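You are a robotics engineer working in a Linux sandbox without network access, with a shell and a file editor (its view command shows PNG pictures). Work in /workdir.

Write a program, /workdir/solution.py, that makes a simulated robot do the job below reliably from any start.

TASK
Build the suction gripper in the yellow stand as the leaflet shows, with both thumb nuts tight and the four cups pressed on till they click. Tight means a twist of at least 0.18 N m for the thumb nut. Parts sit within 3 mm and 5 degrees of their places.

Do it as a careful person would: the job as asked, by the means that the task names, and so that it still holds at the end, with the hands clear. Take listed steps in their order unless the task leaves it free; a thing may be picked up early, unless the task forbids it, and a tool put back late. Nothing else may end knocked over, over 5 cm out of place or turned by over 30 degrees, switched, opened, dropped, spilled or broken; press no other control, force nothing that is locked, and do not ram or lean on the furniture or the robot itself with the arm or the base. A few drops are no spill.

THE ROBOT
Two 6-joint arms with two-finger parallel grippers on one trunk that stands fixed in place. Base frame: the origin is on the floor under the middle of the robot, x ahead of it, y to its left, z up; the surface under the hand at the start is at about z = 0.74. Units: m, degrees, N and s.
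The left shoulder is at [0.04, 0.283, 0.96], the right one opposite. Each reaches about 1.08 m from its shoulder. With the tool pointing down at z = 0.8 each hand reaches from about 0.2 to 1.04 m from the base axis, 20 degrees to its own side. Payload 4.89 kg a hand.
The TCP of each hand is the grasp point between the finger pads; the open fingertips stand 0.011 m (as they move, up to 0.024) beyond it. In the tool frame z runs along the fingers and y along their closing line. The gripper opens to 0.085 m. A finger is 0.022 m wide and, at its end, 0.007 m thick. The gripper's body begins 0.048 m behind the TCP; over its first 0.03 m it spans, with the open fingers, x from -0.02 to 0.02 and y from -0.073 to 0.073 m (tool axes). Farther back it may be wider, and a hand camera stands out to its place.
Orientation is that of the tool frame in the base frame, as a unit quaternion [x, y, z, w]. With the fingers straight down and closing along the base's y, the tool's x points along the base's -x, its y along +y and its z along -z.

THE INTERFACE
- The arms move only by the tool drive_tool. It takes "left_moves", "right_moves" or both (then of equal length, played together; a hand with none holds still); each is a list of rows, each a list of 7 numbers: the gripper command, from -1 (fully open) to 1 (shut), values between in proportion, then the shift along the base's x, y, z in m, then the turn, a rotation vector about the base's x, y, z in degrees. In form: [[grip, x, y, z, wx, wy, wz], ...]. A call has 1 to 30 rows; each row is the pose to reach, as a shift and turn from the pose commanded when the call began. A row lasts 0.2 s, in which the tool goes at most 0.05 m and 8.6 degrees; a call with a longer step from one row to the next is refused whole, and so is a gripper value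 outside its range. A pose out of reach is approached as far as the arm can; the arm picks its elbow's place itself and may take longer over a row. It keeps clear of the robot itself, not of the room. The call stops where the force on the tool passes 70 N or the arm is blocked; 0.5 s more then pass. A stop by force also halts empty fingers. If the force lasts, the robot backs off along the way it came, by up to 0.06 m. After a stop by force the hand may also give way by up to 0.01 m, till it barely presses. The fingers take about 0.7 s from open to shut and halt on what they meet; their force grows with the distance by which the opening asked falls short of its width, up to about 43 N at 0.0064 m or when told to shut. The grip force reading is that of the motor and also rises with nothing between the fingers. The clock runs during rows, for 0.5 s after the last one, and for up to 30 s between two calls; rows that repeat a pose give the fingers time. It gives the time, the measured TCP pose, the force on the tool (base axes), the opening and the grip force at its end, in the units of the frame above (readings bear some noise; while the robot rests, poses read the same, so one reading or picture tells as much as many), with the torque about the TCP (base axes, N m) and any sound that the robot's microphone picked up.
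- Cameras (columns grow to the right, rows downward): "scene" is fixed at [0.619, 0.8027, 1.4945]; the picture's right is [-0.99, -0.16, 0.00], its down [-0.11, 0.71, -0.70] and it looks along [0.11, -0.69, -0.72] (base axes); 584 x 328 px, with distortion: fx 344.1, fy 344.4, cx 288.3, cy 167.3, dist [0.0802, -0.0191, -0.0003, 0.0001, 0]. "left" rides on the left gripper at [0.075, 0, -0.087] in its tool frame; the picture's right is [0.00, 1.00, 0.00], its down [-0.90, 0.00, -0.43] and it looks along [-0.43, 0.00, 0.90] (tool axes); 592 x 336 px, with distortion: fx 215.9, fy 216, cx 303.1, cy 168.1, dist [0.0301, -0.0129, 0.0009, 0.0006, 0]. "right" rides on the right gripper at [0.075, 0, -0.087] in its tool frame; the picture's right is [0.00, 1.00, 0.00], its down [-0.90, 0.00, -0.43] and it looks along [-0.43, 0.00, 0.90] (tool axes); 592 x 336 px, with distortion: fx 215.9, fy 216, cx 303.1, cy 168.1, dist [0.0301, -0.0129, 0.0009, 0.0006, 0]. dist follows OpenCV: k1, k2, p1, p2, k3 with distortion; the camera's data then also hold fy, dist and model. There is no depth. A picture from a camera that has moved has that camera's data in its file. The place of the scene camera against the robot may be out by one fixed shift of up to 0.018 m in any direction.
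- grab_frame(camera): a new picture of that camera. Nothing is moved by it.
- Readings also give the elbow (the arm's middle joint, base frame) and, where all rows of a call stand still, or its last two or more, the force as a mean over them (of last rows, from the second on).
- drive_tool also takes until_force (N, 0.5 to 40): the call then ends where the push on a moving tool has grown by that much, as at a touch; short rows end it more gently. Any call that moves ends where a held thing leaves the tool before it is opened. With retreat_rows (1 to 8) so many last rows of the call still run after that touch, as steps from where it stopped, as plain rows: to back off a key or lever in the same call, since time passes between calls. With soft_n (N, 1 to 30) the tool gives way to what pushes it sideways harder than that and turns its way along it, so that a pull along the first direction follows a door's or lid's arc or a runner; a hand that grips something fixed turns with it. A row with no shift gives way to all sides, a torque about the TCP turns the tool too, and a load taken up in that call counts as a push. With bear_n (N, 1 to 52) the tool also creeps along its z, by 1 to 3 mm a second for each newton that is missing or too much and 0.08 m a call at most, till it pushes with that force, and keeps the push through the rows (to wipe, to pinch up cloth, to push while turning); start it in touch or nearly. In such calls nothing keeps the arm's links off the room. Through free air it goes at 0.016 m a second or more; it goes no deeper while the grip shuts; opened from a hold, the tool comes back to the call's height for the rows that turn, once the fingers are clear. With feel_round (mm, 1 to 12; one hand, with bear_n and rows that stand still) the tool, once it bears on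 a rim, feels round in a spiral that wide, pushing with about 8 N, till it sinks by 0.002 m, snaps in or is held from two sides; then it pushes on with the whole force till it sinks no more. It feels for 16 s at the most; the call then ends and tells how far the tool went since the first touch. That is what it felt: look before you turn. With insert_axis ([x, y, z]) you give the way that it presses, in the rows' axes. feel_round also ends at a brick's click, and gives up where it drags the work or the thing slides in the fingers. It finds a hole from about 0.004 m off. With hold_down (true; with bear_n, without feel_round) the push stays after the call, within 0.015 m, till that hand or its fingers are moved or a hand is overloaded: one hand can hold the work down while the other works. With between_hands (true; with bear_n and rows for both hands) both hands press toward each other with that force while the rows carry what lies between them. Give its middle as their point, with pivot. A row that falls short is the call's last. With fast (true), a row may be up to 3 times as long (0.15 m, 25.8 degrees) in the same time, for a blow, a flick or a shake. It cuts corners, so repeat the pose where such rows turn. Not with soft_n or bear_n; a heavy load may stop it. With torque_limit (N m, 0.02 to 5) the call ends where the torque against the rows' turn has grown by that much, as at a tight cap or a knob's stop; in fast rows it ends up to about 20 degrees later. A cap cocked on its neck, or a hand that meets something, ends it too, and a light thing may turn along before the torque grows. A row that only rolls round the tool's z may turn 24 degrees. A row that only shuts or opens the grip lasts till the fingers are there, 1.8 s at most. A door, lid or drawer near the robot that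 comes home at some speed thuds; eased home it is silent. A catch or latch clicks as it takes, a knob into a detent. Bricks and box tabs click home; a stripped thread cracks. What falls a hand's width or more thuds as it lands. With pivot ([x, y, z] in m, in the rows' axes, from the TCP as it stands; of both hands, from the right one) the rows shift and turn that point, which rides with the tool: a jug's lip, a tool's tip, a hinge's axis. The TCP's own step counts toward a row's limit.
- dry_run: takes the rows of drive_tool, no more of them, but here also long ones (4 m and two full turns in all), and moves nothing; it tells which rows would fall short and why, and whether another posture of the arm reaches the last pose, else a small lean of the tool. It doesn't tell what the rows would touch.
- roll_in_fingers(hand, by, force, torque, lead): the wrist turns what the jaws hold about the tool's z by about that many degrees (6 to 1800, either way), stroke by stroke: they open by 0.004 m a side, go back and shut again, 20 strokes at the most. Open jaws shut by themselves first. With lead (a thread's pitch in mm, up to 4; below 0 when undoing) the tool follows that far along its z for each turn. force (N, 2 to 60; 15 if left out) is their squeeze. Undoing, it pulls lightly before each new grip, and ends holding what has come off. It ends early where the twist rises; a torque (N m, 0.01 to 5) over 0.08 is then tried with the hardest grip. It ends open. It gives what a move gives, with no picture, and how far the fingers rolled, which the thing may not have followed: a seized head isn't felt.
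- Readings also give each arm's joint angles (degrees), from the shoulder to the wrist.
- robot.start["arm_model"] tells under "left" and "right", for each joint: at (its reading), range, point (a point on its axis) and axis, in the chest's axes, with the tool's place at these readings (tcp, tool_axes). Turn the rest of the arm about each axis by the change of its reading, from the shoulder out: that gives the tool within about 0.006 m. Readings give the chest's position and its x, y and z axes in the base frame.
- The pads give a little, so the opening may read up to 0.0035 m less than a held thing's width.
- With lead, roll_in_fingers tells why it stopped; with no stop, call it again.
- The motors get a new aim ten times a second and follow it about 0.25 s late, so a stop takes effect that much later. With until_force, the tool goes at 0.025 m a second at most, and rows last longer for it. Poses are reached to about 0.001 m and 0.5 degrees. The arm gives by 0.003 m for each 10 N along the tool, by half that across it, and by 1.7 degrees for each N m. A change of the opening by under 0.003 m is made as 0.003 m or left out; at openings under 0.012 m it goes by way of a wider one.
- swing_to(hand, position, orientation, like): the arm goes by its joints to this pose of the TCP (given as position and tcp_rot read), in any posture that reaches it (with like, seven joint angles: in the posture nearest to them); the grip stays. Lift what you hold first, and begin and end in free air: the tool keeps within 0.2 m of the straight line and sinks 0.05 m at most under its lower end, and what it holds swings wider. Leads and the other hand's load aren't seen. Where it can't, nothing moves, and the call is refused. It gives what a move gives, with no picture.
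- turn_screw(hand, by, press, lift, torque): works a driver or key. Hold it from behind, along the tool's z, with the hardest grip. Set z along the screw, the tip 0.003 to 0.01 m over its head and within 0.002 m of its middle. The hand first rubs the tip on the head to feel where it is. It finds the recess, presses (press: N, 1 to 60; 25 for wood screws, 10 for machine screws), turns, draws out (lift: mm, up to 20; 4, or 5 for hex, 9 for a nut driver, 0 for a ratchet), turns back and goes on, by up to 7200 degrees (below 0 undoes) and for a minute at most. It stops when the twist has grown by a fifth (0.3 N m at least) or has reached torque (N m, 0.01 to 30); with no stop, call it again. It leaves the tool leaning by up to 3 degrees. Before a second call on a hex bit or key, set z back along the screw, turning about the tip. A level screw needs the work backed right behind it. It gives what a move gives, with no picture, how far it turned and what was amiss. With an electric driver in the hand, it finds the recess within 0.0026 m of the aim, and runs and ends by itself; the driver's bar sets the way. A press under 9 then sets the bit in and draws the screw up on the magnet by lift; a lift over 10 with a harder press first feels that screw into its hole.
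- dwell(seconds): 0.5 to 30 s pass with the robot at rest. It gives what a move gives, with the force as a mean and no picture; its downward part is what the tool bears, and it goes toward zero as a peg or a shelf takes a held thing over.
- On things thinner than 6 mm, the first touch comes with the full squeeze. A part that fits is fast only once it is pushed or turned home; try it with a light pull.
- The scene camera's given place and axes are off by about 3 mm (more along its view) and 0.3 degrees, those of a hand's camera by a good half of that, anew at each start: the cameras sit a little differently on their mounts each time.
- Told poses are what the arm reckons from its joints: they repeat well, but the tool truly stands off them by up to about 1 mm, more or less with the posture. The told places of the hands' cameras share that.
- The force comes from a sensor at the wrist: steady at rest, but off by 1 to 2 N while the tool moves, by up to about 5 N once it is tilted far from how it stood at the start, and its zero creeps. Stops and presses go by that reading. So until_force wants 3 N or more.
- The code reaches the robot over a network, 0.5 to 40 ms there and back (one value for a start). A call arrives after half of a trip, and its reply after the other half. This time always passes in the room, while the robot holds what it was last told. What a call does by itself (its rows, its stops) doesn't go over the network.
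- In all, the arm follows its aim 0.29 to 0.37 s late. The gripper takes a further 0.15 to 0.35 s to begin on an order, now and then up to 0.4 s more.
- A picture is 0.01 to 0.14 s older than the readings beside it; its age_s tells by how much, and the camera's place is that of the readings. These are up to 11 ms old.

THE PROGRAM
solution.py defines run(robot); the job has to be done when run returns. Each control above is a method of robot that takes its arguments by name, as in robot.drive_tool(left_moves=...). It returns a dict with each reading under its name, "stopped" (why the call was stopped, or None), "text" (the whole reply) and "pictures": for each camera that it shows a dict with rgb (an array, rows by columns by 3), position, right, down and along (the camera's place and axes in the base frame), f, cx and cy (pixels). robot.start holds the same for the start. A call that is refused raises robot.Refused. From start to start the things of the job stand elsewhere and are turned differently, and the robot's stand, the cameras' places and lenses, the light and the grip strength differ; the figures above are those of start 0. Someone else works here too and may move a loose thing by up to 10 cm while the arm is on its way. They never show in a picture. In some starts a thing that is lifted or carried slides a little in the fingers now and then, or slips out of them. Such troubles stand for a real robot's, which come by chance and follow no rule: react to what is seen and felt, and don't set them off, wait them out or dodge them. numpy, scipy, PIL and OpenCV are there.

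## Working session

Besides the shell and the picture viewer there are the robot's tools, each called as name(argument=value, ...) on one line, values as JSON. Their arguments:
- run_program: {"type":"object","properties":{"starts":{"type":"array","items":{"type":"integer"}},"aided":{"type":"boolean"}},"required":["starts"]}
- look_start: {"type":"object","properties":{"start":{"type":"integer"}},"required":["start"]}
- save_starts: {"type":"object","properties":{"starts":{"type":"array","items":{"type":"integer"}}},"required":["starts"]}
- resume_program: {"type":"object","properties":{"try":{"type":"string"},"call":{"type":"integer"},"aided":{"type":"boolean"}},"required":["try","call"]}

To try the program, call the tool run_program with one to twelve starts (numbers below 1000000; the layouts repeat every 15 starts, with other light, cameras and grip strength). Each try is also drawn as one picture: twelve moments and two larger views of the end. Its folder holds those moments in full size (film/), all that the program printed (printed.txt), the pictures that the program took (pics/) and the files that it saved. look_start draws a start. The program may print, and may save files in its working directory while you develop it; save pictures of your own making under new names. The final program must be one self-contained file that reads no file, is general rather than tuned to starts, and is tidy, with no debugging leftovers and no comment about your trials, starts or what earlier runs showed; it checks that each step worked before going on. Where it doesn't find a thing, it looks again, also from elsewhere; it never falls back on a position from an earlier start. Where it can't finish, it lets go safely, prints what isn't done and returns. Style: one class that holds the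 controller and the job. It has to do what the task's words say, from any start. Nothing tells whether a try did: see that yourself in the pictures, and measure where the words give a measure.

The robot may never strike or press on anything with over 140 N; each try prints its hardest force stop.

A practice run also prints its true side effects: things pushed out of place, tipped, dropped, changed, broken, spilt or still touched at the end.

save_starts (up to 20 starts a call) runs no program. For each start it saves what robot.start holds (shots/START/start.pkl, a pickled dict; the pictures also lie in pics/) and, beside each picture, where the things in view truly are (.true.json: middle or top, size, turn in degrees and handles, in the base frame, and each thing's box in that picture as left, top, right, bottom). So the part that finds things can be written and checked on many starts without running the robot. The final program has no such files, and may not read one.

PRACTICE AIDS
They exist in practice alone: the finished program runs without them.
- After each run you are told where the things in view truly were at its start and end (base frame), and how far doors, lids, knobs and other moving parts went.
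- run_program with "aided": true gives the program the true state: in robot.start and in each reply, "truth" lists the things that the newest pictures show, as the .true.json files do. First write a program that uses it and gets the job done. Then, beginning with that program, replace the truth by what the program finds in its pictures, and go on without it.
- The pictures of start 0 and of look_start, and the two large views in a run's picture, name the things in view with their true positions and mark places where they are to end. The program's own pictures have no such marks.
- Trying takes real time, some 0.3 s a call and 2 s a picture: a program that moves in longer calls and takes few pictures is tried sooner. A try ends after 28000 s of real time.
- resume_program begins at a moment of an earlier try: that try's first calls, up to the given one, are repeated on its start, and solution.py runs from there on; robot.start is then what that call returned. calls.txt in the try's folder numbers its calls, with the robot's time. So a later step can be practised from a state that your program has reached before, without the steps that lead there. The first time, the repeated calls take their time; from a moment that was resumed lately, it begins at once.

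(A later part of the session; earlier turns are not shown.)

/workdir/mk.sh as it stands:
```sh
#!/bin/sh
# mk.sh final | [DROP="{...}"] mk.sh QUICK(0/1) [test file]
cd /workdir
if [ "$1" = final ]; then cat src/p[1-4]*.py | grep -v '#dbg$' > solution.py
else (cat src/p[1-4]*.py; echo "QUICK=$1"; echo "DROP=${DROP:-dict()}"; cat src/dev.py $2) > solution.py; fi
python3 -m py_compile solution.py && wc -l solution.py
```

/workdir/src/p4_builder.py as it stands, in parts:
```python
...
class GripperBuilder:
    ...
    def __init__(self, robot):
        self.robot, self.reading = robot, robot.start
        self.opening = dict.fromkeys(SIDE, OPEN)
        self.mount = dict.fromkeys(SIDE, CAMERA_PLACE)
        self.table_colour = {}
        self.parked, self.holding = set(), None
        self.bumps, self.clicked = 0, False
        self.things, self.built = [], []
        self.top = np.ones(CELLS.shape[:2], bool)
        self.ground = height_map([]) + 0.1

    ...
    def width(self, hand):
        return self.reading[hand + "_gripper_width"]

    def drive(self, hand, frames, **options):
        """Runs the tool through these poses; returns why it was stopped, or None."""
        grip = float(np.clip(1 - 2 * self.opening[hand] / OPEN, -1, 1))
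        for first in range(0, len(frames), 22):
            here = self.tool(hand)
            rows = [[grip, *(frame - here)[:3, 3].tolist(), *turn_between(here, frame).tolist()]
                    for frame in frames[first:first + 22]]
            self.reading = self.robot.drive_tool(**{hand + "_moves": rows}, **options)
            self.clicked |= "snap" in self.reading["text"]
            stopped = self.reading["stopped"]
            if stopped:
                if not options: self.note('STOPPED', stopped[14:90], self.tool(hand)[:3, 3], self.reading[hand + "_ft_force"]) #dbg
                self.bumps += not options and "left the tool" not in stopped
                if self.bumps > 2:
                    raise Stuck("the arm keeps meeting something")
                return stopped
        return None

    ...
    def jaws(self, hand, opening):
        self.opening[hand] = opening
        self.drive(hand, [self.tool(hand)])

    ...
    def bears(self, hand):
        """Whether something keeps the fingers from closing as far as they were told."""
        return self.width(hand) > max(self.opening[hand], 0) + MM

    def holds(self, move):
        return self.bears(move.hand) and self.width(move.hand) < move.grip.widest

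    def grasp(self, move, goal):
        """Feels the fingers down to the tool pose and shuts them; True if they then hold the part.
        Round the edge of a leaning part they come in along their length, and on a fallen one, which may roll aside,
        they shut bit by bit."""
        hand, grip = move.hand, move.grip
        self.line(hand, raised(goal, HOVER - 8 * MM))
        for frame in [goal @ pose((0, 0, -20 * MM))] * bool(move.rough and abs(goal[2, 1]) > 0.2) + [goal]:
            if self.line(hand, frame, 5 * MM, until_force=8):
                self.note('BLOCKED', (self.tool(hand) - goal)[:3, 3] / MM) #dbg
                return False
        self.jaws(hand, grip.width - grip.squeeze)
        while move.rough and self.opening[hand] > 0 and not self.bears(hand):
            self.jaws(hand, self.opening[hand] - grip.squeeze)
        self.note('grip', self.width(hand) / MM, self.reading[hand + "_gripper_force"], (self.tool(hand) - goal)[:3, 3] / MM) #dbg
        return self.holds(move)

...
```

View /workdir/pics/a.png

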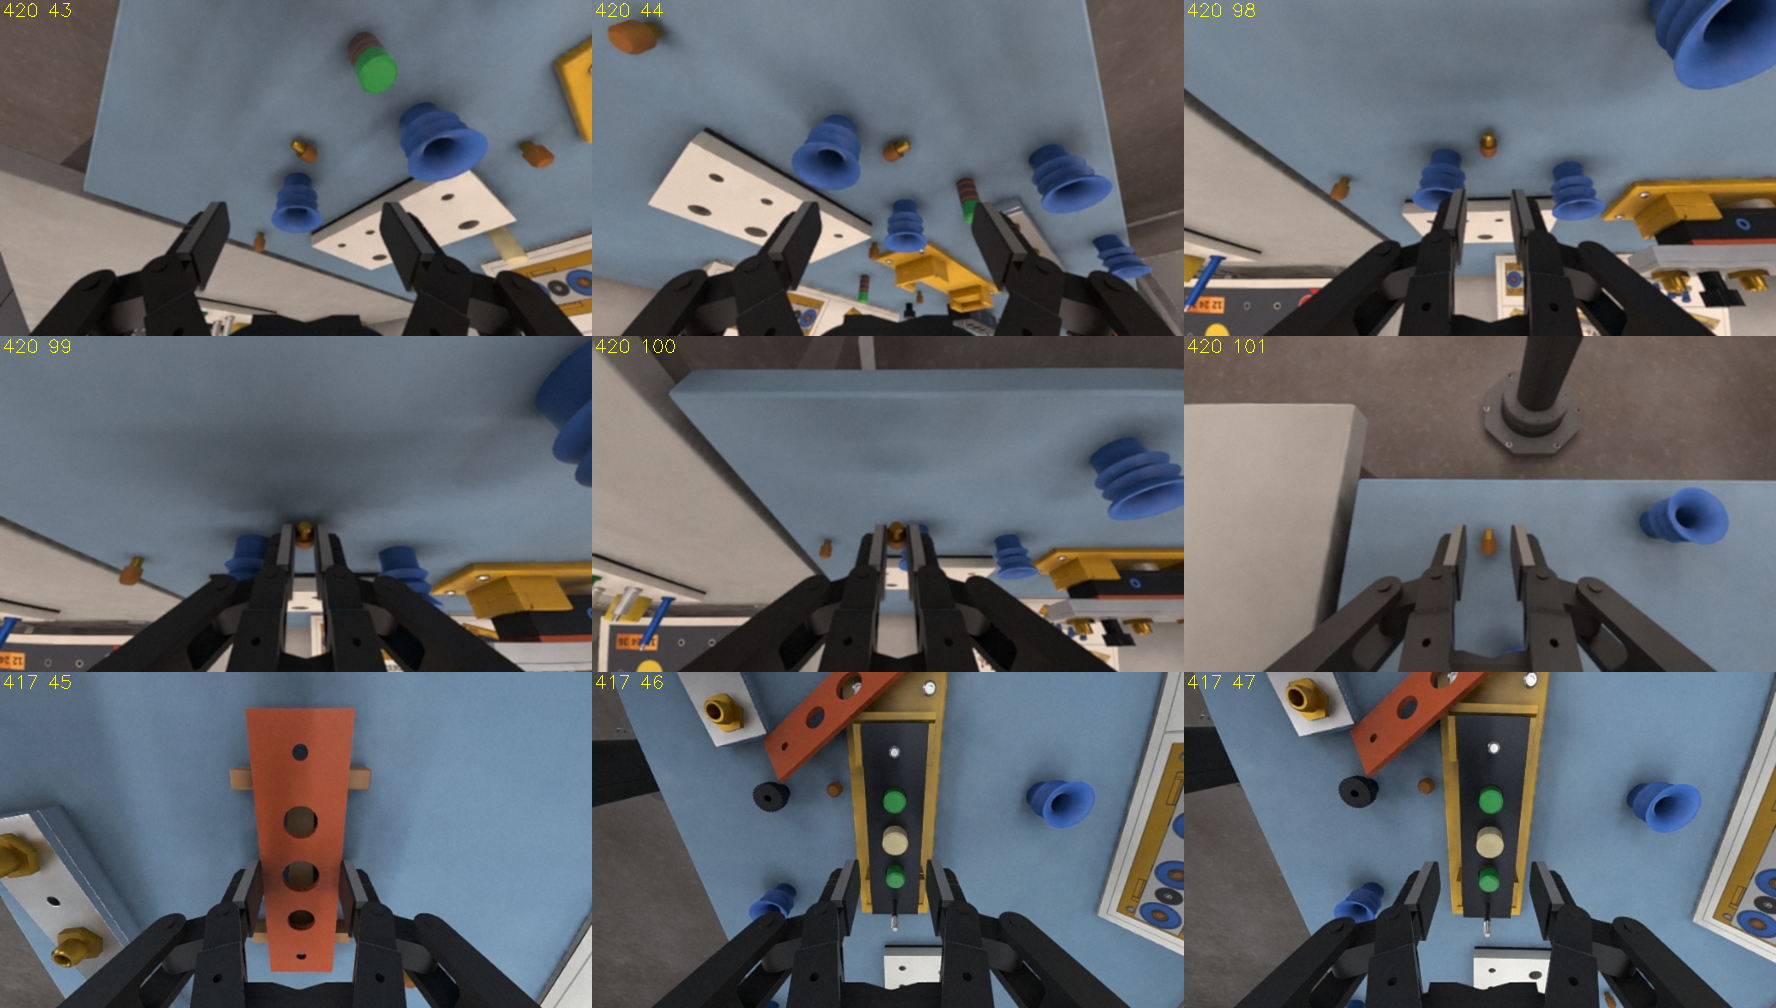

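```bash
cd /workdir && python3 - <<'E'
import glob,re
for f in sorted(glob.glob('runs/0[2345]*/log.txt')):
    L=[l.rstrip() for l in open(f) if 'found' not in l]
    for i,l in enumerate(L):
        if 'STOPPED' in l and 'left the' in l or ' LOST ' in l and 'INDUCED' not in L[i-1] and 'STOPPED' not in L[i-1]:
            print(f[5:17],'|',' | '.join(re.sub(r'\s+',' ',x)[:38] for x in L[i+('STOPPED' in l):i+3]))
E
grep -h "STOPPED.*left the" runs/047*/log.txt | head -2 | cut -c1-160; grep -n "left the tool\|self.holding\|def holds" -A0 src/p4_builder.py | cut -c1-150
```

```text
020_start100 |  212 LOST thumb nut 15.7 False |  215 SEARCH thumb nut [0.807 0.501 0.7
020_start101 |  203 LOST gasket 43.2 False |  206 SEARCH gasket [0.830 0.204 0.740]
020_start103 |  1442 LOST cup bar 38.9 False |  1444 SEARCH cup bar [0.804 0.158 0.74
021_start2/l |  268 LOST gasket 43.2 False |  271 SEARCH gasket [0.822 0.192 0.740]
022_start13/ |  130 TUMBLE [0.8 0.2 0.9 67.5 0.1 -67. |  132 INDUCED row 0/10 [0.727 0.200 0.8
025_start13/ |  322 LOST gasket 43.2 False |  325 SEARCH gasket [0.842 0.224 0.740]
025_start13/ |  486 LOST cup bar 38.8 False |  488 SEARCH cup bar [0.912 0.089 0.740
026_start13/ |  53 TUMBLE [0.8 0.2 0.8 -86.4 -0.2 67. |  55 INDUCED row 0/11 [0.753 0.208 0.81
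026_start9/l |  336 LOST gasket 42.3 False |  338 sits 0.00 [0.1 -0.2 32.9]
027_start9/l |  399 LOST gasket 42.3 False |  402 SEARCH gasket [0.849 0.115 0.740]
028_start201 |  214 LOST gasket 41.6 False |  217 sits 0.00 [-0.0 -0.2 2.5]
028_start202 |  93 LOST housing 38.8 False |  95 SEARCH housing [0.927 0.234 0.740]
028_start206 |  870 PLAN cup final right 18.9 (0.805  |  872 sight 0.58 [0.2 0.8 -0.1] [0.0 0.
032_start208 |  475 LOST cup bar 28.9 False |  478 SEARCH cup bar [0.952 0.101 0.740
032_start208 |  524 LOST cup bar 29.3 False |  526 SEARCH cup bar [0.933 0.107 0.740
034_start220 |  104 LOST housing 38.4 False |  106 SEARCH housing [0.882 0.312 0.740
035_start222 |  560 LOST thumb nut 18.1 False |  563 SEARCH thumb nut [0.798 0.078 0.7
035_start222 |  605 LOST thumb nut 19.2 False |  608 SEARCH thumb nut [0.772 0.012 0.7
035_start224 |  413 LOST thumb nut 18.7 False |  415 SEARCH thumb nut [0.797 0.062 0.7
039_start302 |  246 LOST thumb nut 19.2 False |  248 SEARCH thumb nut [0.737 0.199 0.7
039_start302 |  925 LOST cup 27.9 False |  927 SEARCH cup [0.806 -0.135 0.740]
039_start303 |  69 LOST strainer 6.00 False |  71 SEARCH strainer [0.847 0.092 0.740
039_start306 |  804 LOST cup 26.9 False |  807 SEARCH cup [0.785 0.106 0.740]
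047_start313 |  920 LOST cup 27.5 False |  922 SEARCH cup [0.778 0.019 0.740]
047_start314 |  178 LOST gasket 43.3 False |  181 SEARCH gasket [0.775 0.343 0.740]
047_start314 |  222 LOST gasket 42 False |  225 SEARCH gasket [0.773 0.346 0.740]
047_start315 |  235 LOST thumb nut 18.8 False |  238 SEARCH thumb nut [0.876 0.331 0.7
047_start321 |  836 PLAN cup final right 17.8 (0.945  |  844 sight 0.72 [-0.2 0.5 -0.1] [0.0 -
  920 STOPPED  9 (left hand): the held thing left the tool; the commanded pose is now the  [0.778 0.020 0.871] (-0.30 0.00 -0.70)
  178 STOPPED  5 (left hand): the held thing left the tool; the commanded pose is now the  [0.775 0.343 0.812] (-0.10 -0.50 0.00)
32:        self.parked, self.holding = set(), None
--
60:                self.bumps += not options and "left the tool" not in stopped
--
216:    def holds(self, move):
--
255:            part.held, self.holding = inverse(view.tool) @ part.frame, move
--
265:        self.holding = None
--
497:        if self.holding:
498:            self.line(self.holding.hand, raised(self.tool(self.holding.hand), -0.3), 5 * MM, until_force=4)
499:            self.let_go(self.holding)
```

```bash
cd /workdir && cat > solution.py <<'E'
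def run(robot):
    s = robot.start
    print(s['stopped'], s['left_gripper_width'], s['left_gripper_force'], s['left_position'])
    print([l for l in s['text'].splitlines() if 'sound' in l or 'heard' in l or 'thud' in l])
    for _ in range(2):
        r = robot.drive_tool(left_moves=[[1 - 2 * 0.039 / 0.085, 0, 0, 0.002, 0, 0, 0]] * 3)
        print(r['stopped'], r['left_gripper_width'], r['left_gripper_force'])
E
grep -B3 -A1 "STOPPED.*left the" runs/047_start321/log.txt | cut -c1-130
```

```text
  827 pressed [-0.0 -0.3 7.7] (-0.10 -0.40 0.80) True
  830 sits 0.74 [0.2 -0.2 1.3]
  836 pressed [0.740 0.186 0.822] (-1.20 0.60 4.90) True
  836 STOPPED  1 (left hand): the held thing left the tool; the commanded pose is now the  [0.851 0.046 0.887] (0.10 -0.10 0.60)
  836 PLAN cup final right 17.8 (0.945 -0.110 0.778 30 10_0)>(0.850 -0.025 0.857 76 10_0)
```

resume_program(try="052_start417", call=144)

```text
start 417: the program ran to its end; ended at 251 s after 2 calls; force stops 0; side effects: none; picture: runs/053_start417/film.png
truly, at the start (base frame, m): ejector housing middle [0.956, 0.303, 0.777], turned 121.0 degrees; ejector cartridge middle [1.028, -0.36, 0.759], turned -16.0 degrees; ejector cartridge middle [1.032, -0.186, 0.759], turned 128.0 degrees; silencer middle [0.775, -0.247, 0.759], turned 119.0 degrees; gasket middle [0.832, 0.298, 0.756], turned -86.0 degrees; cup bar middle [0.695, 0.202, 0.756], turned 103.0 degrees; bronze strainer middle [0.86, 0.032, 0.758], turned -75.0 degrees; bronze strainer middle [0.713, -0.198, 0.75], turned 163.0 degrees; bronze strainer middle [1.043, -0.279, 0.75], turned -134.0 degrees; bronze strainer middle [0.794, 0.042, 0.75], turned 148.0 degrees; thumb nut middle [0.807, 0.427, 0.753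], turned -141.0 degrees; thumb nut middle [0.737, 0.037, 0.753], turned 71.0 degrees; bellows cup middle [0.714, -0.087, 0.76], turned -114.0 degrees; bellows cup middle [0.995, 0.033, 0.76], turned -118.0 degrees; bellows cup middle [0.734, -0.334, 0.76], turned -114.0 degrees; bellows cup middle [0.64, -0.323, 0.76], turned -49.0 degrees
truly, at the end (base frame, m): ejector housing middle [0.85, 0.01, 0.789], turned 90.0 degrees; ejector cartridge middle [0.851, -0.024, 0.787], turned 77.0 degrees; ejector cartridge middle [0.85, 0.044, 0.787], turned 113.0 degrees; silencer middle [0.851, 0.011, 0.787], turned 118.0 degrees; gasket middle [0.818, 0.119, 0.765], turned -144.0 degrees; cup bar middle [0.695, 0.202, 0.756], turned 103.0 degrees; bronze strainer middle [0.92, 0.21, 0.75], turned -74.0 degrees; bronze strainer middle [0.713, -0.198, 0.75], turned 163.0 degrees; bronze strainer middle [1.043, -0.279, 0.75], turned -134.0 degrees; bronze strainer middle [0.794, 0.042, 0.75], turned 148.0 degrees; thumb nut middle [0.807, 0.427, 0.753], turned -141.0 degrees; thumb nut middle [0.737, 0.037, 0.753], turned 71.0 degrees; bellows cup middle [0.714, -0.087, 0.76], turned -114.0 degrees; bellows cup middle [0.995, 0.033, 0.76], turned -118.0 degrees; bellows cup middle [0.734, -0.334, 0.76], turned -114.0 degrees; bellows cup middle [0.64, -0.323, 0.76], turned -49.0 degrees
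stopped in row 11 (left hand): the held thing left the tool; the commanded pose is now the measured one 0.0405 0.1 [0.8448, 0.0959, 0.8688]
[]
None 0.0405 0.1
None 0.0405 0.1
```

```bash
cd /workdir && cp final_052.py solution.py
```

```text
(no output)
```

```bash
cd /workdir && python3 - <<'E'
p='src/p4_builder.py'; t=open(p).read()
def sub(a,b):
    global t
    assert t.count(a)==1,a
    t=t.replace(a,b)
sub('self.bumps, self.clicked = 0, False','self.bumps, self.clicked, self.dropped = 0, False, False')
sub('''                self.bumps += not options and "left the tool" not in stopped
''','''                if not options:
                    self.dropped |= "left the tool" in stopped
                    self.bumps += "left the tool" not in stopped
''')
sub('''        return self.bears(move.hand) and self.width(move.hand) < move.grip.widest''',
    '''        return not self.dropped and self.bears(move.hand) and self.width(move.hand) < move.grip.widest''')
sub('''        self.jaws(hand, grip.width - grip.squeeze)
''','''        self.jaws(hand, grip.width - grip.squeeze)
        self.dropped = False
''')
open(p,'w').write(t)
E
./mk.sh final && diff final_052.py solution.py; python3 -c "import solution"; awk 'length>120' solution.py
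```

```text
1516 solution.py
1052c1052
<         self.bumps, self.clicked = 0, False
---
>         self.bumps, self.clicked, self.dropped = 0, False, False
1078c1078,1080
<                 self.bumps += not options and "left the tool" not in stopped
---
>                 if not options:
>                     self.dropped |= "left the tool" in stopped
>                     self.bumps += "left the tool" not in stopped
1231c1233
<         return self.bears(move.hand) and self.width(move.hand) < move.grip.widest
---
>         return not self.dropped and self.bears(move.hand) and self.width(move.hand) < move.grip.widest
1242a1245
>         self.dropped = False
```

run_program(starts=[424,425,426,427,428,429,430,431,432,433,434,435])

```text
start 424: the program ran to its end; ended at 924 s after 381 calls; force stops 0; side effects: none; picture: runs/054_start424/film.png
truly, at the start (base frame, m): ejector housing middle [0.961, 0.437, 0.777], turned 41.0 degrees; ejector cartridge middle [0.959, 0.08, 0.759], turned 87.0 degrees; ejector cartridge middle [0.787, -0.281, 0.759], turned -19.0 degrees; silencer middle [0.652, -0.07, 0.759], turned -143.0 degrees; gasket middle [0.815, 0.325, 0.756], turned -90.0 degrees; cup bar middle [0.739, 0.114, 0.756], turned -83.0 degrees; bronze strainer middle [0.722, -0.319, 0.75], turned -126.0 degrees; bronze strainer middle [0.688, -0.262, 0.75], turned 158.0 degrees; bronze strainer middle [0.724, -0.182, 0.75], turned -100.0 degrees; bronze strainer middle [0.826, -0.352, 0.75], turned -160.0 degrees; thumb nut middle [0.938, 0.2, 0.753], turned 59.0 degrees; thumb nut middle [0.689, 0.34, 0.753], turned 132.0 degrees; bellows cup middle [0.912, 0.097, 0.76], turned -94.0 degrees; bellows cup middle [0.861, -0.09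, 0.76], turned -15.0 degrees; bellows cup middle [0.67, -0.182, 0.76], turned 40.0 degrees; bellows cup middle [0.791, -0.128, 0.76], turned 16.0 degrees
truly, at the end (base frame, m): ejector housing middle [0.85, 0.06, 0.789], turned -90.0 degrees; gasket middle [0.85, 0.061, 0.794], turned -90.0 degrees; cup bar middle [0.85, 0.061, 0.812], turned -90.0 degrees; bronze strainer middle [0.85, 0.027, 0.83], turned -34.0 degrees; bronze strainer middle [0.85, 0.094, 0.83], turned 113.0 degrees; bronze strainer middle [0.851, 0.163, 0.83], turned -161.0 degrees; thumb nut middle [0.85, -0.008, 0.827], turned -43.0 degrees; thumb nut middle [0.85, 0.128, 0.827], turned 107.0 degrees; bellows cup middle [0.851, 0.163, 0.839], turned -169.0 degrees; bellows cup middle [0.85, 0.095, 0.839], turned -48.0 degrees; bellows cup middle [0.85, -0.041, 0.839], turned 71.0 degrees; bellows cup middle [0.85, 0.027, 0.839], turned 79.0 degrees; orange plug middle [0.695, 0.652, 0.747], turned 171.0 degrees; gasket rest middle [0.816, 0.325, 0.747], turned -90.0 degrees; black plug middle [0.765, 0.647, 0.747], turned 171.0 degrees; green plug middle [0.66, 0.722, 0.747], turned 171.0 degrees

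start 425: the program ran to its end; ended at 898 s after 358 calls; force stops 0; side effects: none; picture: runs/054_start425/film.png
truly, at the start (base frame, m): ejector housing middle [0.957, 0.294, 0.777], turned 13.0 degrees; ejector cartridge middle [0.788, -0.274, 0.759], turned -158.0 degrees; ejector cartridge middle [0.696, -0.39, 0.759], turned -18.0 degrees; silencer middle [0.981, -0.344, 0.759], turned 0.0 degrees; gasket middle [0.794, 0.246, 0.756], turned -74.0 degrees; cup bar middle [0.699, 0.042, 0.756], turned -88.0 degrees; bronze strainer middle [0.763, 0.113, 0.75], turned 129.0 degrees; bronze strainer middle [0.831, -0.146, 0.75], turned -25.0 degrees; bronze strainer middle [0.869, -0.389, 0.75], turned -130.0 degrees; bronze strainer middle [0.753, -0.116, 0.75], turned 77.0 degrees; thumb nut middle [0.657, 0.264, 0.753], turned 106.0 degrees; thumb nut middle [0.905, 0.113, 0.753], turned 142.0 degrees; bellows cup middle [0.663, -0.247, 0.76], turned 136.0 degrees; bellows cup middle [0.951, -0.117, 0.76], turned -80.0 degrees; bellows cup middle [0.977, -0.047, 0.76], turned -140.0 degrees; bellows cup middle [0.738, -0.3, 0.76], turned 109.0 degrees
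truly, at the end (base frame, m): ejector housing middle [0.85, 0.01, 0.789], turned -90.0 degrees; gasket middle [0.85, 0.011, 0.794], turned -90.0 degrees; cup bar middle [0.85, 0.011, 0.812], turned -90.0 degrees; bronze strainer middle [0.85, 0.113, 0.83], turned 128.0 degrees; bronze strainer middle [0.85, 0.045, 0.83], turned 61.0 degrees; thumb nut middle [0.85, 0.078, 0.827], turned 79.0 degrees; thumb nut middle [0.85, -0.058, 0.827], turned 115.0 degrees; bellows cup middle [0.85, -0.023, 0.839], turned -163.0 degrees; bellows cup middle [0.85, 0.045, 0.839], turned -21.0 degrees; bellows cup middle [0.85, 0.113, 0.839], turned -111.0 degrees; bellows cup middle [0.85, -0.091, 0.839], turned -175.0 degrees; orange plug middle [0.695, 0.603, 0.747], turned 171.0 degrees; green plug middle [0.66, 0.673, 0.747], turned 171.0 degrees; black plug middle [0.765, 0.598, 0.747], turned 171.0 degrees; purple plug middle [0.73, 0.668, 0.747], turned 171.0 degrees; gasket rest middle [0.793, 0.246, 0.747], turned -74.0 degrees

start 426: the program ran to its end; ended at 940 s after 374 calls; force stops 0; side effects: none; picture: runs/054_start426/film.png
truly, at the start (base frame, m): ejector housing middle [0.949, 0.35, 0.777], turned 83.0 degrees; ejector cartridge middle [0.975, -0.262, 0.759], turned 69.0 degrees; ejector cartridge middle [0.747, -0.049, 0.759], turned 168.0 degrees; silencer middle [0.707, -0.196, 0.759], turned 105.0 degrees; gasket middle [0.755, 0.23, 0.756], turned -75.0 degrees; cup bar middle [0.68, 0.001, 0.756], turned -90.0 degrees; bronze strainer middle [0.683, -0.319, 0.75], turned -107.0 degrees; bronze strainer middle [0.86, 0.05, 0.758], turned -11.0 degrees; bronze strainer middle [0.786, -0.257, 0.75], turned 110.0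 degrees; bronze strainer middle [0.766, -0.34, 0.75], turned -32.0 degrees; thumb nut middle [0.71, 0.358, 0.753], turned 13.0 degrees; thumb nut middle [1.007, 0.146, 0.753], turned 54.0 degrees; bellows cup middle [0.76, 0.102, 0.76], turned -75.0 degrees; bellows cup middle [0.85, -0.409, 0.76], turned -147.0 degrees; bellows cup middle [0.943, 0.064, 0.76], turned 146.0 degrees; bellows cup middle [0.946, -0.11, 0.76], turned 58.0 degrees
truly, at the end (base frame, m): ejector housing middle [0.85, 0.01, 0.789], turned -90.0 degrees; gasket middle [0.85, 0.01, 0.794], turned -90.0 degrees; cup bar middle [0.85, 0.011, 0.812], turned -90.0 degrees; bronze strainer middle [0.85, -0.023, 0.83], turned -16.0 degrees; bronze strainer middle [0.85, 0.112, 0.83], turned -116.0 degrees; bronze strainer middle [0.85, 0.044, 0.83], turned 64.0 degrees; bronze strainer middle [0.849, -0.091, 0.83], turned 43.0 degrees; thumb nut middle [0.85, 0.078, 0.827], turned -14.0 degrees; thumb nut middle [0.85, -0.058, 0.827], turned 26.0 degrees; bellows cup middle [0.85, 0.113, 0.839], turned -120.0 degrees; bellows cup middle [0.85, -0.091, 0.839], turned -71.0 degrees; bellows cup middle [0.85, 0.045, 0.839], turned 71.0 degrees; bellows cup middle [0.85, -0.023, 0.839], turned 96.0 degrees; gasket rest middle [0.756, 0.23, 0.747], turned -75.0 degrees

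start 427: the program ran to its end; ended at 937 s after 364 calls; force stops 0; side effects: none; picture: runs/054_start427/film.png
truly, at the start (base frame, m): ejector housing middle [0.96, 0.266, 0.777], turned 88.0 degrees; ejector cartridge middle [0.72, -0.098, 0.759], turned 84.0 degrees; ejector cartridge middle [0.781, 0.091, 0.759], turned 54.0 degrees; silencer middle [0.944, 0.112, 0.759], turned -15.0 degrees; gasket middle [0.851, 0.438, 0.756], turned -70.0 degrees; cup bar middle [0.72, 0.153, 0.756], turned 92.0 degrees; bronze strainer middle [0.773, 0.133, 0.75], turned 40.0 degrees; bronze strainer middle [0.831, 0.191, 0.758], turned -92.0 degrees; bronze strainer middle [1.049, -0.155, 0.75], turned -105.0 degrees; bronze strainer middle [0.801, -0.006, 0.75], turned -99.0 degrees; thumb nut middle [0.748, 0.544, 0.753], turned -121.0 degrees; thumb nut middle [0.699, 0.343, 0.753], turned 108.0 degrees; bellows cup middle [0.728, -0.046, 0.76], turned -66.0 degrees; bellows cup middle [0.856, -0.253, 0.76], turned 16.0 degrees; bellows cup middle [0.94, 0.05, 0.76], turned 146.0 degrees; bellows cup middle [0.751, -0.183, 0.76], turned 163.0 degrees
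truly, at the end (base frame, m): ejector housing middle [0.85, 0.16, 0.789], turned 90.0 degrees; gasket middle [0.85, 0.16, 0.794], turned -90.0 degrees; cup bar middle [0.85, 0.16, 0.812], turned 90.0 degrees; bronze strainer middle [0.85, 0.194, 0.83], turned -19.0 degrees; bronze strainer middle [0.85, 0.058, 0.83], turned -165.0 degrees; bronze strainer middle [0.85, 0.126, 0.83], turned -114.0 degrees; thumb nut middle [0.85, 0.228, 0.827], turned -163.0 degrees; thumb nut middle [0.85, 0.092, 0.827], turned 77.0 degrees; bellows cup middle [0.85, 0.194, 0.839], turned -81.0 degrees; bellows cup middle [0.851, 0.058, 0.839], turned 76.0 degrees; bellows cup middle [0.849, 0.262, 0.839], turned 94.0 degrees; bellows cup middle [0.85, 0.126, 0.839], turned 124.0 degrees; gasket rest middle [0.85, 0.437, 0.747], turned -70.0 degrees; medium green post middle [0.865, -0.592, 0.782], turned -90.0 degrees; orange plug middle [0.695, 0.752, 0.747], turned 171.0 degrees

start 428: the program ran to its end; ended at 1026 s after 400 calls; force stops 0; side effects: none; picture: runs/054_start428/film.png
truly, at the start (base frame, m): ejector housing middle [0.911, 0.271, 0.777], turned -103.0 degrees; ejector cartridge middle [0.661, 0.016, 0.759], turned -67.0 degrees; ejector cartridge middle [0.812, -0.286, 0.759], turned 4.0 degrees; silencer middle [0.849, -0.15, 0.759], turned -153.0 degrees; gasket middle [0.815, 0.275, 0.756], turned -90.0 degrees; cup bar middle [0.71, 0.184, 0.756], turned -104.0 degrees; bronze strainer middle [0.944, -0.056, 0.75], turned 125.0 degrees; bronze strainer middle [0.966, 0.142, 0.75], turned 156.0 degrees; bronze strainer middle [0.992, -0.311, 0.75], turned 37.0 degrees; bronze strainer middle [0.829, -0.032, 0.758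], turned -41.0 degrees; thumb nut middle [0.707, 0.396, 0.753], turned -6.0 degrees; thumb nut middle [1.007, 0.267, 0.753], turned -125.0 degrees; bellows cup middle [0.652, -0.258, 0.76], turned -47.0 degrees; bellows cup middle [0.782, -0.16, 0.76], turned -83.0 degrees; bellows cup middle [0.779, -0.379, 0.76], turned -170.0 degrees; bellows cup middle [0.759, -0.271, 0.76], turned 67.0 degrees
truly, at the end (base frame, m): ejector housing middle [0.85, 0.01, 0.789], turned -90.0 degrees; gasket middle [0.85, 0.01, 0.794], turned -90.0 degrees; cup bar middle [0.85, 0.01, 0.812], turned -90.0 degrees; bronze strainer middle [0.85, 0.045, 0.83], turned 141.0 degrees; bronze strainer middle [0.849, 0.112, 0.83], turned -99.0 degrees; bronze strainer middle [0.85, -0.092, 0.83], turned -53.0 degrees; bronze strainer middle [0.85, -0.023, 0.83], turned -26.0 degrees; thumb nut middle [0.85, 0.078, 0.827], turned -35.0 degrees; thumb nut middle [0.85, -0.058, 0.827], turned -154.0 degrees; bellows cup middle [0.849, 0.044, 0.839], turned -75.0 degrees; bellows cup middle [0.849, 0.112, 0.839], turned -162.0 degrees; bellows cup middle [0.85, -0.092, 0.839], turned -83.0 degrees; bellows cup middle [0.85, -0.024, 0.839], turned 115.0 degrees; gasket rest middle [0.815, 0.275, 0.747], turned -90.0 degrees

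start 429: the program ran to its end; ended at 908 s after 348 calls; force stops 0; side effects: none; picture: runs/054_start429/film.png
truly, at the start (base frame, m): ejector housing middle [0.998, 0.337, 0.777], turned -166.0 degrees; ejector cartridge middle [0.97, -0.099, 0.759], turned -154.0 degrees; ejector cartridge middle [0.731, -0.132, 0.759], turned -20.0 degrees; silencer middle [0.786, -0.302, 0.759], turned -110.0 degrees; gasket middle [0.844, 0.297, 0.756], turned -78.0 degrees; cup bar middle [0.668, 0.022, 0.756], turned -94.0 degrees; bronze strainer middle [0.774, 0.014, 0.75], turned -146.0 degrees; bronze strainer middle [0.874, -0.394, 0.75], turned 131.0 degrees; bronze strainer middle [0.993, -0.32, 0.75], turned -87.0 degrees; bronze strainer middle [0.784, -0.151, 0.75], turned 151.0 degrees; thumb nut middle [0.687, 0.244, 0.753], turned -171.0 degrees; thumb nut middle [0.681, 0.198, 0.753], turned -6.0 degrees; bellows cup middle [0.914, -0.127, 0.76], turned 29.0 degrees; bellows cup middle [0.731, -0.224, 0.76], turned -10.0 degrees; bellows cup middle [0.947, -0.022, 0.76], turned 77.0 degrees; bellows cup middle [0.707, -0.293, 0.76], turned 23.0 degrees
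truly, at the end (base frame, m): ejector housing middle [0.85, 0.01, 0.789], turned 90.0 degrees; gasket middle [0.85, 0.01, 0.794], turned -90.0 degrees; cup bar middle [0.85, 0.011, 0.812], turned -90.0 degrees; bronze strainer middle [0.851, 0.113, 0.83], turned 154.0 degrees; bronze strainer middle [0.849, -0.024, 0.83], turned 2.0 degrees; bronze strainer middle [0.85, 0.044, 0.83], turned 151.0 degrees; thumb nut middle [0.85, 0.078, 0.827], turned 163.0 degrees; thumb nut middle [0.85, -0.058, 0.827], turned -38.0 degrees; bellows cup middle [0.85, 0.045, 0.839], turned -3.0 degrees; bellows cup middle [0.85, -0.023, 0.839], turned 36.0 degrees; bellows cup middle [0.851, 0.113, 0.839], turned 18.0 degrees; bellows cup middle [0.849, -0.091, 0.839], turned 69.0 degrees; gasket rest middle [0.844, 0.297, 0.747], turned -78.0 degrees

start 430: the program ran to its end; ended at 221 s after 123 calls; force stops 0; side effects: none; picture: runs/054_start430/film.png
truly, at the start (base frame, m): ejector housing middle [0.927, 0.457, 0.777], turned -87.0 degrees; ejector cartridge middle [0.737, -0.083, 0.759], turned 76.0 degrees; ejector cartridge middle [0.968, 0.234, 0.759], turned -142.0 degrees; silencer middle [0.965, 0.12, 0.759], turned 116.0 degrees; gasket middle [0.758, 0.454, 0.756], turned -112.0 degrees; cup bar middle [0.707, 0.204, 0.756], turned 74.0 degrees; bronze strainer middle [0.769, -0.188, 0.75], turned 11.0 degrees; bronze strainer middle [0.754, -0.156, 0.75], turned 97.0 degrees; bronze strainer middle [0.978, 0.069, 0.75], turned -93.0 degrees; bronze strainer middle [0.666, -0.12, 0.75], turned 127.0 degrees; thumb nut middle [1.056, 0.495, 0.753], turned 139.0 degrees; thumb nut middle [0.783, 0.631, 0.753], turned 77.0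 degrees; bellows cup middle [0.665, 0.004, 0.76], turned 99.0 degrees; bellows cup middle [0.663, -0.067, 0.76], turned -52.0 degrees; bellows cup middle [0.758, 0.008, 0.76], turned 136.0 degrees; bellows cup middle [0.791, -0.073, 0.76], turned -75.0 degrees
truly, at the end (base frame, m): ejector housing middle [0.85, 0.21, 0.789], turned -90.0 degrees; ejector cartridge middle [0.85, 0.176, 0.787], turned 16.0 degrees; ejector cartridge middle [0.851, 0.243, 0.787], turned -67.0 degrees; silencer middle [0.85, 0.21, 0.787], turned 118.0 degrees; gasket middle [0.931, 0.215, 0.742], turned -86.0 degrees; cup bar middle [0.707, 0.204, 0.756], turned 74.0 degrees; bronze strainer middle [0.769, -0.188, 0.75], turned 11.0 degrees; bronze strainer middle [0.754, -0.156, 0.75], turned 97.0 degrees; bronze strainer middle [0.978, 0.069, 0.75], turned -93.0 degrees; bronze strainer middle [0.666, -0.12, 0.75], turned 127.0 degrees; thumb nut middle [1.056, 0.495, 0.753], turned 139.0 degrees; thumb nut middle [0.783, 0.631, 0.753], turned 77.0 degrees; bellows cup middle [0.665, 0.004, 0.76], turned 99.0 degrees; bellows cup middle [0.663, -0.067, 0.76], turned -52.0 degrees; bellows cup middle [0.758, 0.008, 0.76], turned 136.0 degrees; bellows cup middle [0.791, -0.073, 0.76], turned -75.0 degrees
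Stopped: the hand can't get at the gasket
Not done: 1 x gasket
Not done: 1 x cup bar
Not done: 2 x thumb nut
Not done: 4 x strainer
Not done: 4 x cup

start 431: the program ran to its end; ended at 911 s after 378 calls; force stops 0; side effects: none; picture: runs/054_start431/film.png
truly, at the start (base frame, m): ejector housing middle [0.97, 0.363, 0.777], turned 38.0 degrees; ejector cartridge middle [0.734, -0.283, 0.759], turned -171.0 degrees; ejector cartridge middle [0.976, -0.18, 0.759], turned -162.0 degrees; silencer middle [1.05, -0.285, 0.759], turned -51.0 degrees; gasket middle [0.822, 0.278, 0.756], turned -103.0 degrees; cup bar middle [0.723, 0.023, 0.756], turned -92.0 degrees; bronze strainer middle [0.663, -0.014, 0.75], turned 54.0 degrees; bronze strainer middle [0.73, -0.225, 0.75], turned 56.0 degrees; bronze strainer middle [0.869, -0.139, 0.75], turned -81.0 degrees; bronze strainer middle [0.655, -0.125, 0.75], turned -80.0 degrees; thumb nut middle [0.9, 0.127, 0.753], turned -140.0 degrees; thumb nut middle [0.701, 0.238, 0.753], turned -43.0 degrees; bellows cup middle [0.637, 0.14, 0.76], turned -103.0 degrees; bellows cup middle [0.805, -0.14, 0.76], turned -143.0 degrees; bellows cup middle [0.666, -0.291, 0.76], turned -147.0 degrees; bellows cup middle [0.956, -0.109, 0.76], turned -49.0 degrees
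truly, at the end (base frame, m): ejector housing middle [0.85, 0.01, 0.789], turned -90.0 degrees; gasket middle [0.85, 0.01, 0.794], turned -90.0 degrees; cup bar middle [0.849, 0.01, 0.812], turned -90.0 degrees; bronze strainer middle [0.848, 0.112, 0.83], turned 38.0 degrees; bronze strainer middle [0.85, -0.024, 0.83], turned -81.0 degrees; bronze strainer middle [0.849, 0.043, 0.83], turned -96.0 degrees; thumb nut middle [0.85, -0.058, 0.827], turned -175.0 degrees; thumb nut middle [0.85, 0.078, 0.827], turned -71.0 degrees; bellows cup middle [0.849, 0.112, 0.839], turned -162.0 degrees; bellows cup middle [0.85, -0.024, 0.839], turned -87.0 degrees; bellows cup middle [0.85, -0.092, 0.839], turned -87.0 degrees; bellows cup middle [0.849, 0.044, 0.839], turned -19.0 degrees; gasket rest middle [0.823, 0.278, 0.747], turned -103.0 degrees

start 432: the program ran to its end; ended at 1505 s after 659 calls; force stops 0; side effects: none; picture: runs/054_start432/film.png
truly, at the start (base frame, m): ejector housing middle [0.956, 0.303, 0.777], turned 121.0 degrees; ejector cartridge middle [1.029, -0.36, 0.759], turned -16.0 degrees; ejector cartridge middle [1.032, -0.185, 0.759], turned 128.0 degrees; silencer middle [0.775, -0.246, 0.759], turned 119.0 degrees; gasket middle [0.832, 0.298, 0.756], turned -86.0 degrees; cup bar middle [0.695, 0.203, 0.756], turned 103.0 degrees; bronze strainer middle [0.86, 0.032, 0.758], turned -74.0 degrees; bronze strainer middle [0.713, -0.198, 0.75], turned 163.0 degrees; bronze strainer middle [1.043, -0.278, 0.75], turned -134.0 degrees; bronze strainer middle [0.794, 0.043, 0.75], turned 148.0 degrees; thumb nut middle [0.807, 0.427, 0.753], turned -141.0 degrees; thumb nut middle [0.737, 0.037, 0.753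], turned 71.0 degrees; bellows cup middle [0.714, -0.087, 0.76], turned -114.0 degrees; bellows cup middle [0.995, 0.034, 0.76], turned -118.0 degrees; bellows cup middle [0.734, -0.334, 0.76], turned -113.0 degrees; bellows cup middle [0.64, -0.323, 0.76], turned -49.0 degrees
truly, at the end (base frame, m): ejector housing middle [0.85, 0.01, 0.789], turned 90.0 degrees; gasket middle [0.85, 0.01, 0.794], turned -89.0 degrees; cup bar middle [0.85, 0.01, 0.812], turned 90.0 degrees; bronze strainer middle [0.85, 0.112, 0.83], turned -75.0 degrees; bronze strainer middle [0.85, 0.044, 0.83], turned 148.0 degrees; bronze strainer middle [0.849, -0.092, 0.83], turned 136.0 degrees; bronze strainer middle [0.85, -0.023, 0.83], turned -17.0 degrees; thumb nut middle [0.85, 0.078, 0.827], turned 176.0 degrees; thumb nut middle [0.85, -0.058, 0.827], turned -165.0 degrees; bellows cup middle [0.85, 0.044, 0.839], turned -99.0 degrees; bellows cup middle [0.85, 0.112, 0.839], turned -76.0 degrees; bellows cup middle [0.85, -0.092, 0.839], turned -32.0 degrees; bellows cup middle [0.85, -0.024, 0.839], turned 26.0 degrees; gasket rest middle [0.831, 0.298, 0.747], turned -86.0 degrees

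start 433: the program ran to its end; ended at 963 s after 395 calls; force stops 0; side effects: none; picture: runs/054_start433/film.png
truly, at the start (base frame, m): ejector housing middle [0.701, 0.261, 0.777], turned 97.0 degrees; ejector cartridge middle [1.002, -0.273, 0.759], turned 1.0 degrees; ejector cartridge middle [0.948, -0.286, 0.759], turned 62.0 degrees; silencer middle [0.73, 0.066, 0.759], turned 125.0 degrees; gasket middle [0.845, 0.346, 0.756], turned -78.0 degrees; cup bar middle [0.961, 0.07, 0.756], turned -101.0 degrees; bronze strainer middle [0.747, -0.005, 0.75], turned 153.0 degrees; bronze strainer middle [0.799, -0.059, 0.75], turned 123.0 degrees; bronze strainer middle [0.813, -0.268, 0.75], turned 7.0 degrees; bronze strainer middle [0.861, -0.293, 0.75], turned 110.0 degrees; thumb nut middle [0.717, 0.387, 0.753], turned -86.0 degrees; thumb nut middle [0.854, 0.486, 0.753], turned 123.0 degrees; bellows cup middle [0.671, 0.115, 0.76], turned -132.0 degrees; bellows cup middle [0.664, -0.071, 0.76], turned 90.0 degrees; bellows cup middle [0.734, -0.063, 0.76], turned 64.0 degrees; bellows cup middle [0.994, -0.21, 0.76], turned -79.0 degrees
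truly, at the end (base frame, m): ejector housing middle [0.85, 0.11, 0.789], turned 90.0 degrees; gasket middle [0.85, 0.11, 0.794], turned -90.0 degrees; cup bar middle [0.85, 0.11, 0.812], turned -91.0 degrees; bronze strainer middle [0.85, 0.144, 0.83], turned 122.0 degrees; bronze strainer middle [0.85, 0.076, 0.83], turned 82.0 degrees; bronze strainer middle [0.849, 0.007, 0.83], turned -161.0 degrees; thumb nut middle [0.85, 0.042, 0.827], turned -121.0 degrees; thumb nut middle [0.85, 0.178, 0.827], turned 108.0 degrees; bellows cup middle [0.851, 0.212, 0.839], turned -162.0 degrees; bellows cup middle [0.85, 0.076, 0.839], turned 74.0 degrees; bellows cup middle [0.85, 0.144, 0.839], turned 31.0 degrees; bellows cup middle [0.849, 0.008, 0.839], turned -35.0 degrees; gasket rest middle [0.844, 0.346, 0.747], turned -77.0 degrees; medium green post middle [0.865, -0.642, 0.782], turned -90.0 degrees

start 434: the program ran to its end; ended at 889 s after 355 calls; force stops 0; side effects: none; picture: runs/054_start434/film.png
truly, at the start (base frame, m): ejector housing middle [0.931, 0.251, 0.777], turned 119.0 degrees; ejector cartridge middle [0.776, -0.223, 0.759], turned 25.0 degrees; ejector cartridge middle [0.78, 0.172, 0.759], turned 148.0 degrees; silencer middle [0.951, 0.111, 0.759], turned -141.0 degrees; gasket middle [0.756, 0.404, 0.756], turned -116.0 degrees; cup bar middle [0.717, 0.171, 0.756], turned -91.0 degrees; bronze strainer middle [0.776, -0.14, 0.75], turned 75.0 degrees; bronze strainer middle [0.976, -0.214, 0.75], turned -159.0 degrees; bronze strainer middle [0.855, 0.101, 0.758], turned 102.0 degrees; bronze strainer middle [0.656, -0.168, 0.75], turned -129.0 degrees; thumb nut middle [0.659, 0.106, 0.753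], turned -91.0 degrees; thumb nut middle [0.655, 0.316, 0.753], turned -140.0 degrees; bellows cup middle [0.717, -0.037, 0.76], turned 21.0 degrees; bellows cup middle [0.954, 0.025, 0.76], turned -137.0 degrees; bellows cup middle [0.8, -0.038, 0.76], turned -13.0 degrees; bellows cup middle [0.786, -0.295, 0.76], turned -103.0 degrees
truly, at the end (base frame, m): ejector housing middle [0.85, 0.11, 0.789], turned 90.0 degrees; gasket middle [0.85, 0.109, 0.794], turned -90.0 degrees; cup bar middle [0.849, 0.11, 0.812], turned -90.0 degrees; bronze strainer middle [0.849, 0.144, 0.83], turned 46.0 degrees; bronze strainer middle [0.85, 0.008, 0.83], turned -84.0 degrees; bronze strainer middle [0.849, 0.076, 0.83], turned -159.0 degrees; thumb nut middle [0.85, 0.042, 0.827], turned -120.0 degrees; thumb nut middle [0.85, 0.178, 0.827], turned -166.0 degrees; bellows cup middle [0.849, 0.144, 0.839], turned 6.0 degrees; bellows cup middle [0.849, 0.212, 0.839], turned -131.0 degrees; bellows cup middle [0.849, 0.076, 0.839], turned 34.0 degrees; bellows cup middle [0.85, 0.008, 0.839], turned -16.0 degrees; gasket rest middle [0.756, 0.404, 0.747], turned -116.0 degrees; orange plug middle [0.695, 0.702, 0.747], turned 171.0 degrees; black plug middle [0.765, 0.697, 0.747], turned 171.0 degrees; green plug middle [0.66, 0.772, 0.747], turned 171.0 degrees

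start 435: the program ran to its end; ended at 998 s after 372 calls; force stops 0; side effects: none; picture: runs/054_start435/film.png
truly, at the start (base frame, m): ejector housing middle [0.906, 0.318, 0.777], turned 86.0 degrees; ejector cartridge middle [0.963, 0.034, 0.759], turned 144.0 degrees; ejector cartridge middle [0.721, -0.079, 0.759], turned 118.0 degrees; silencer middle [0.987, -0.103, 0.759], turned -165.0 degrees; gasket middle [0.783, 0.418, 0.756], turned -96.0 degrees; cup bar middle [0.717, 0.091, 0.756], turned 89.0 degrees; bronze strainer middle [0.789, -0.291, 0.75], turned 144.0 degrees; bronze strainer middle [0.939, 0.159, 0.75], turned 27.0 degrees; bronze strainer middle [0.679, -0.147, 0.75], turned 10.0 degrees; bronze strainer middle [0.867, -0.044, 0.75], turned 15.0 degrees; thumb nut middle [0.904, 0.486, 0.753], turned -138.0 degrees; thumb nut middle [1.008, 0.217, 0.753], turned 132.0 degrees; bellows cup middle [0.638, 0.125, 0.76], turned 144.0 degrees; bellows cup middle [0.656, -0.066, 0.76], turned -85.0 degrees; bellows cup middle [0.787, -0.083, 0.76], turned 50.0 degrees; bellows cup middle [0.764, -0.188, 0.76], turned -42.0 degrees
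truly, at the end (base frame, m): ejector housing middle [0.85, 0.109, 0.789], turned 90.0 degrees; gasket middle [0.85, 0.109, 0.794], turned -90.0 degrees; cup bar middle [0.851, 0.109, 0.812], turned 90.0 degrees; bronze strainer middle [0.851, 0.008, 0.83], turned -127.0 degrees; bronze strainer middle [0.851, 0.075, 0.83], turned 15.0 degrees; thumb nut middle [0.85, 0.177, 0.827], turned -167.0 degrees; thumb nut middle [0.85, 0.041, 0.827], turned 94.0 degrees; bellows cup middle [0.85, 0.211, 0.839], turned 96.0 degrees; bellows cup middle [0.851, 0.143, 0.839], turned -90.0 degrees; bellows cup middle [0.851, 0.075, 0.839], turned -1.0 degrees; bellows cup middle [0.851, 0.007, 0.839], turned -74.0 degrees; gasket rest middle [0.783, 0.418, 0.747], turned -96.0 degrees; orange plug middle [0.695, 0.702, 0.747], turned 171.0 degrees; black plug middle [0.765, 0.697, 0.747], turned 171.0 degrees; medium green post middle [0.865, -0.642, 0.782], turned -90.0 degrees; green plug middle [0.66, 0.772, 0.747], turned 171.0 degrees
```

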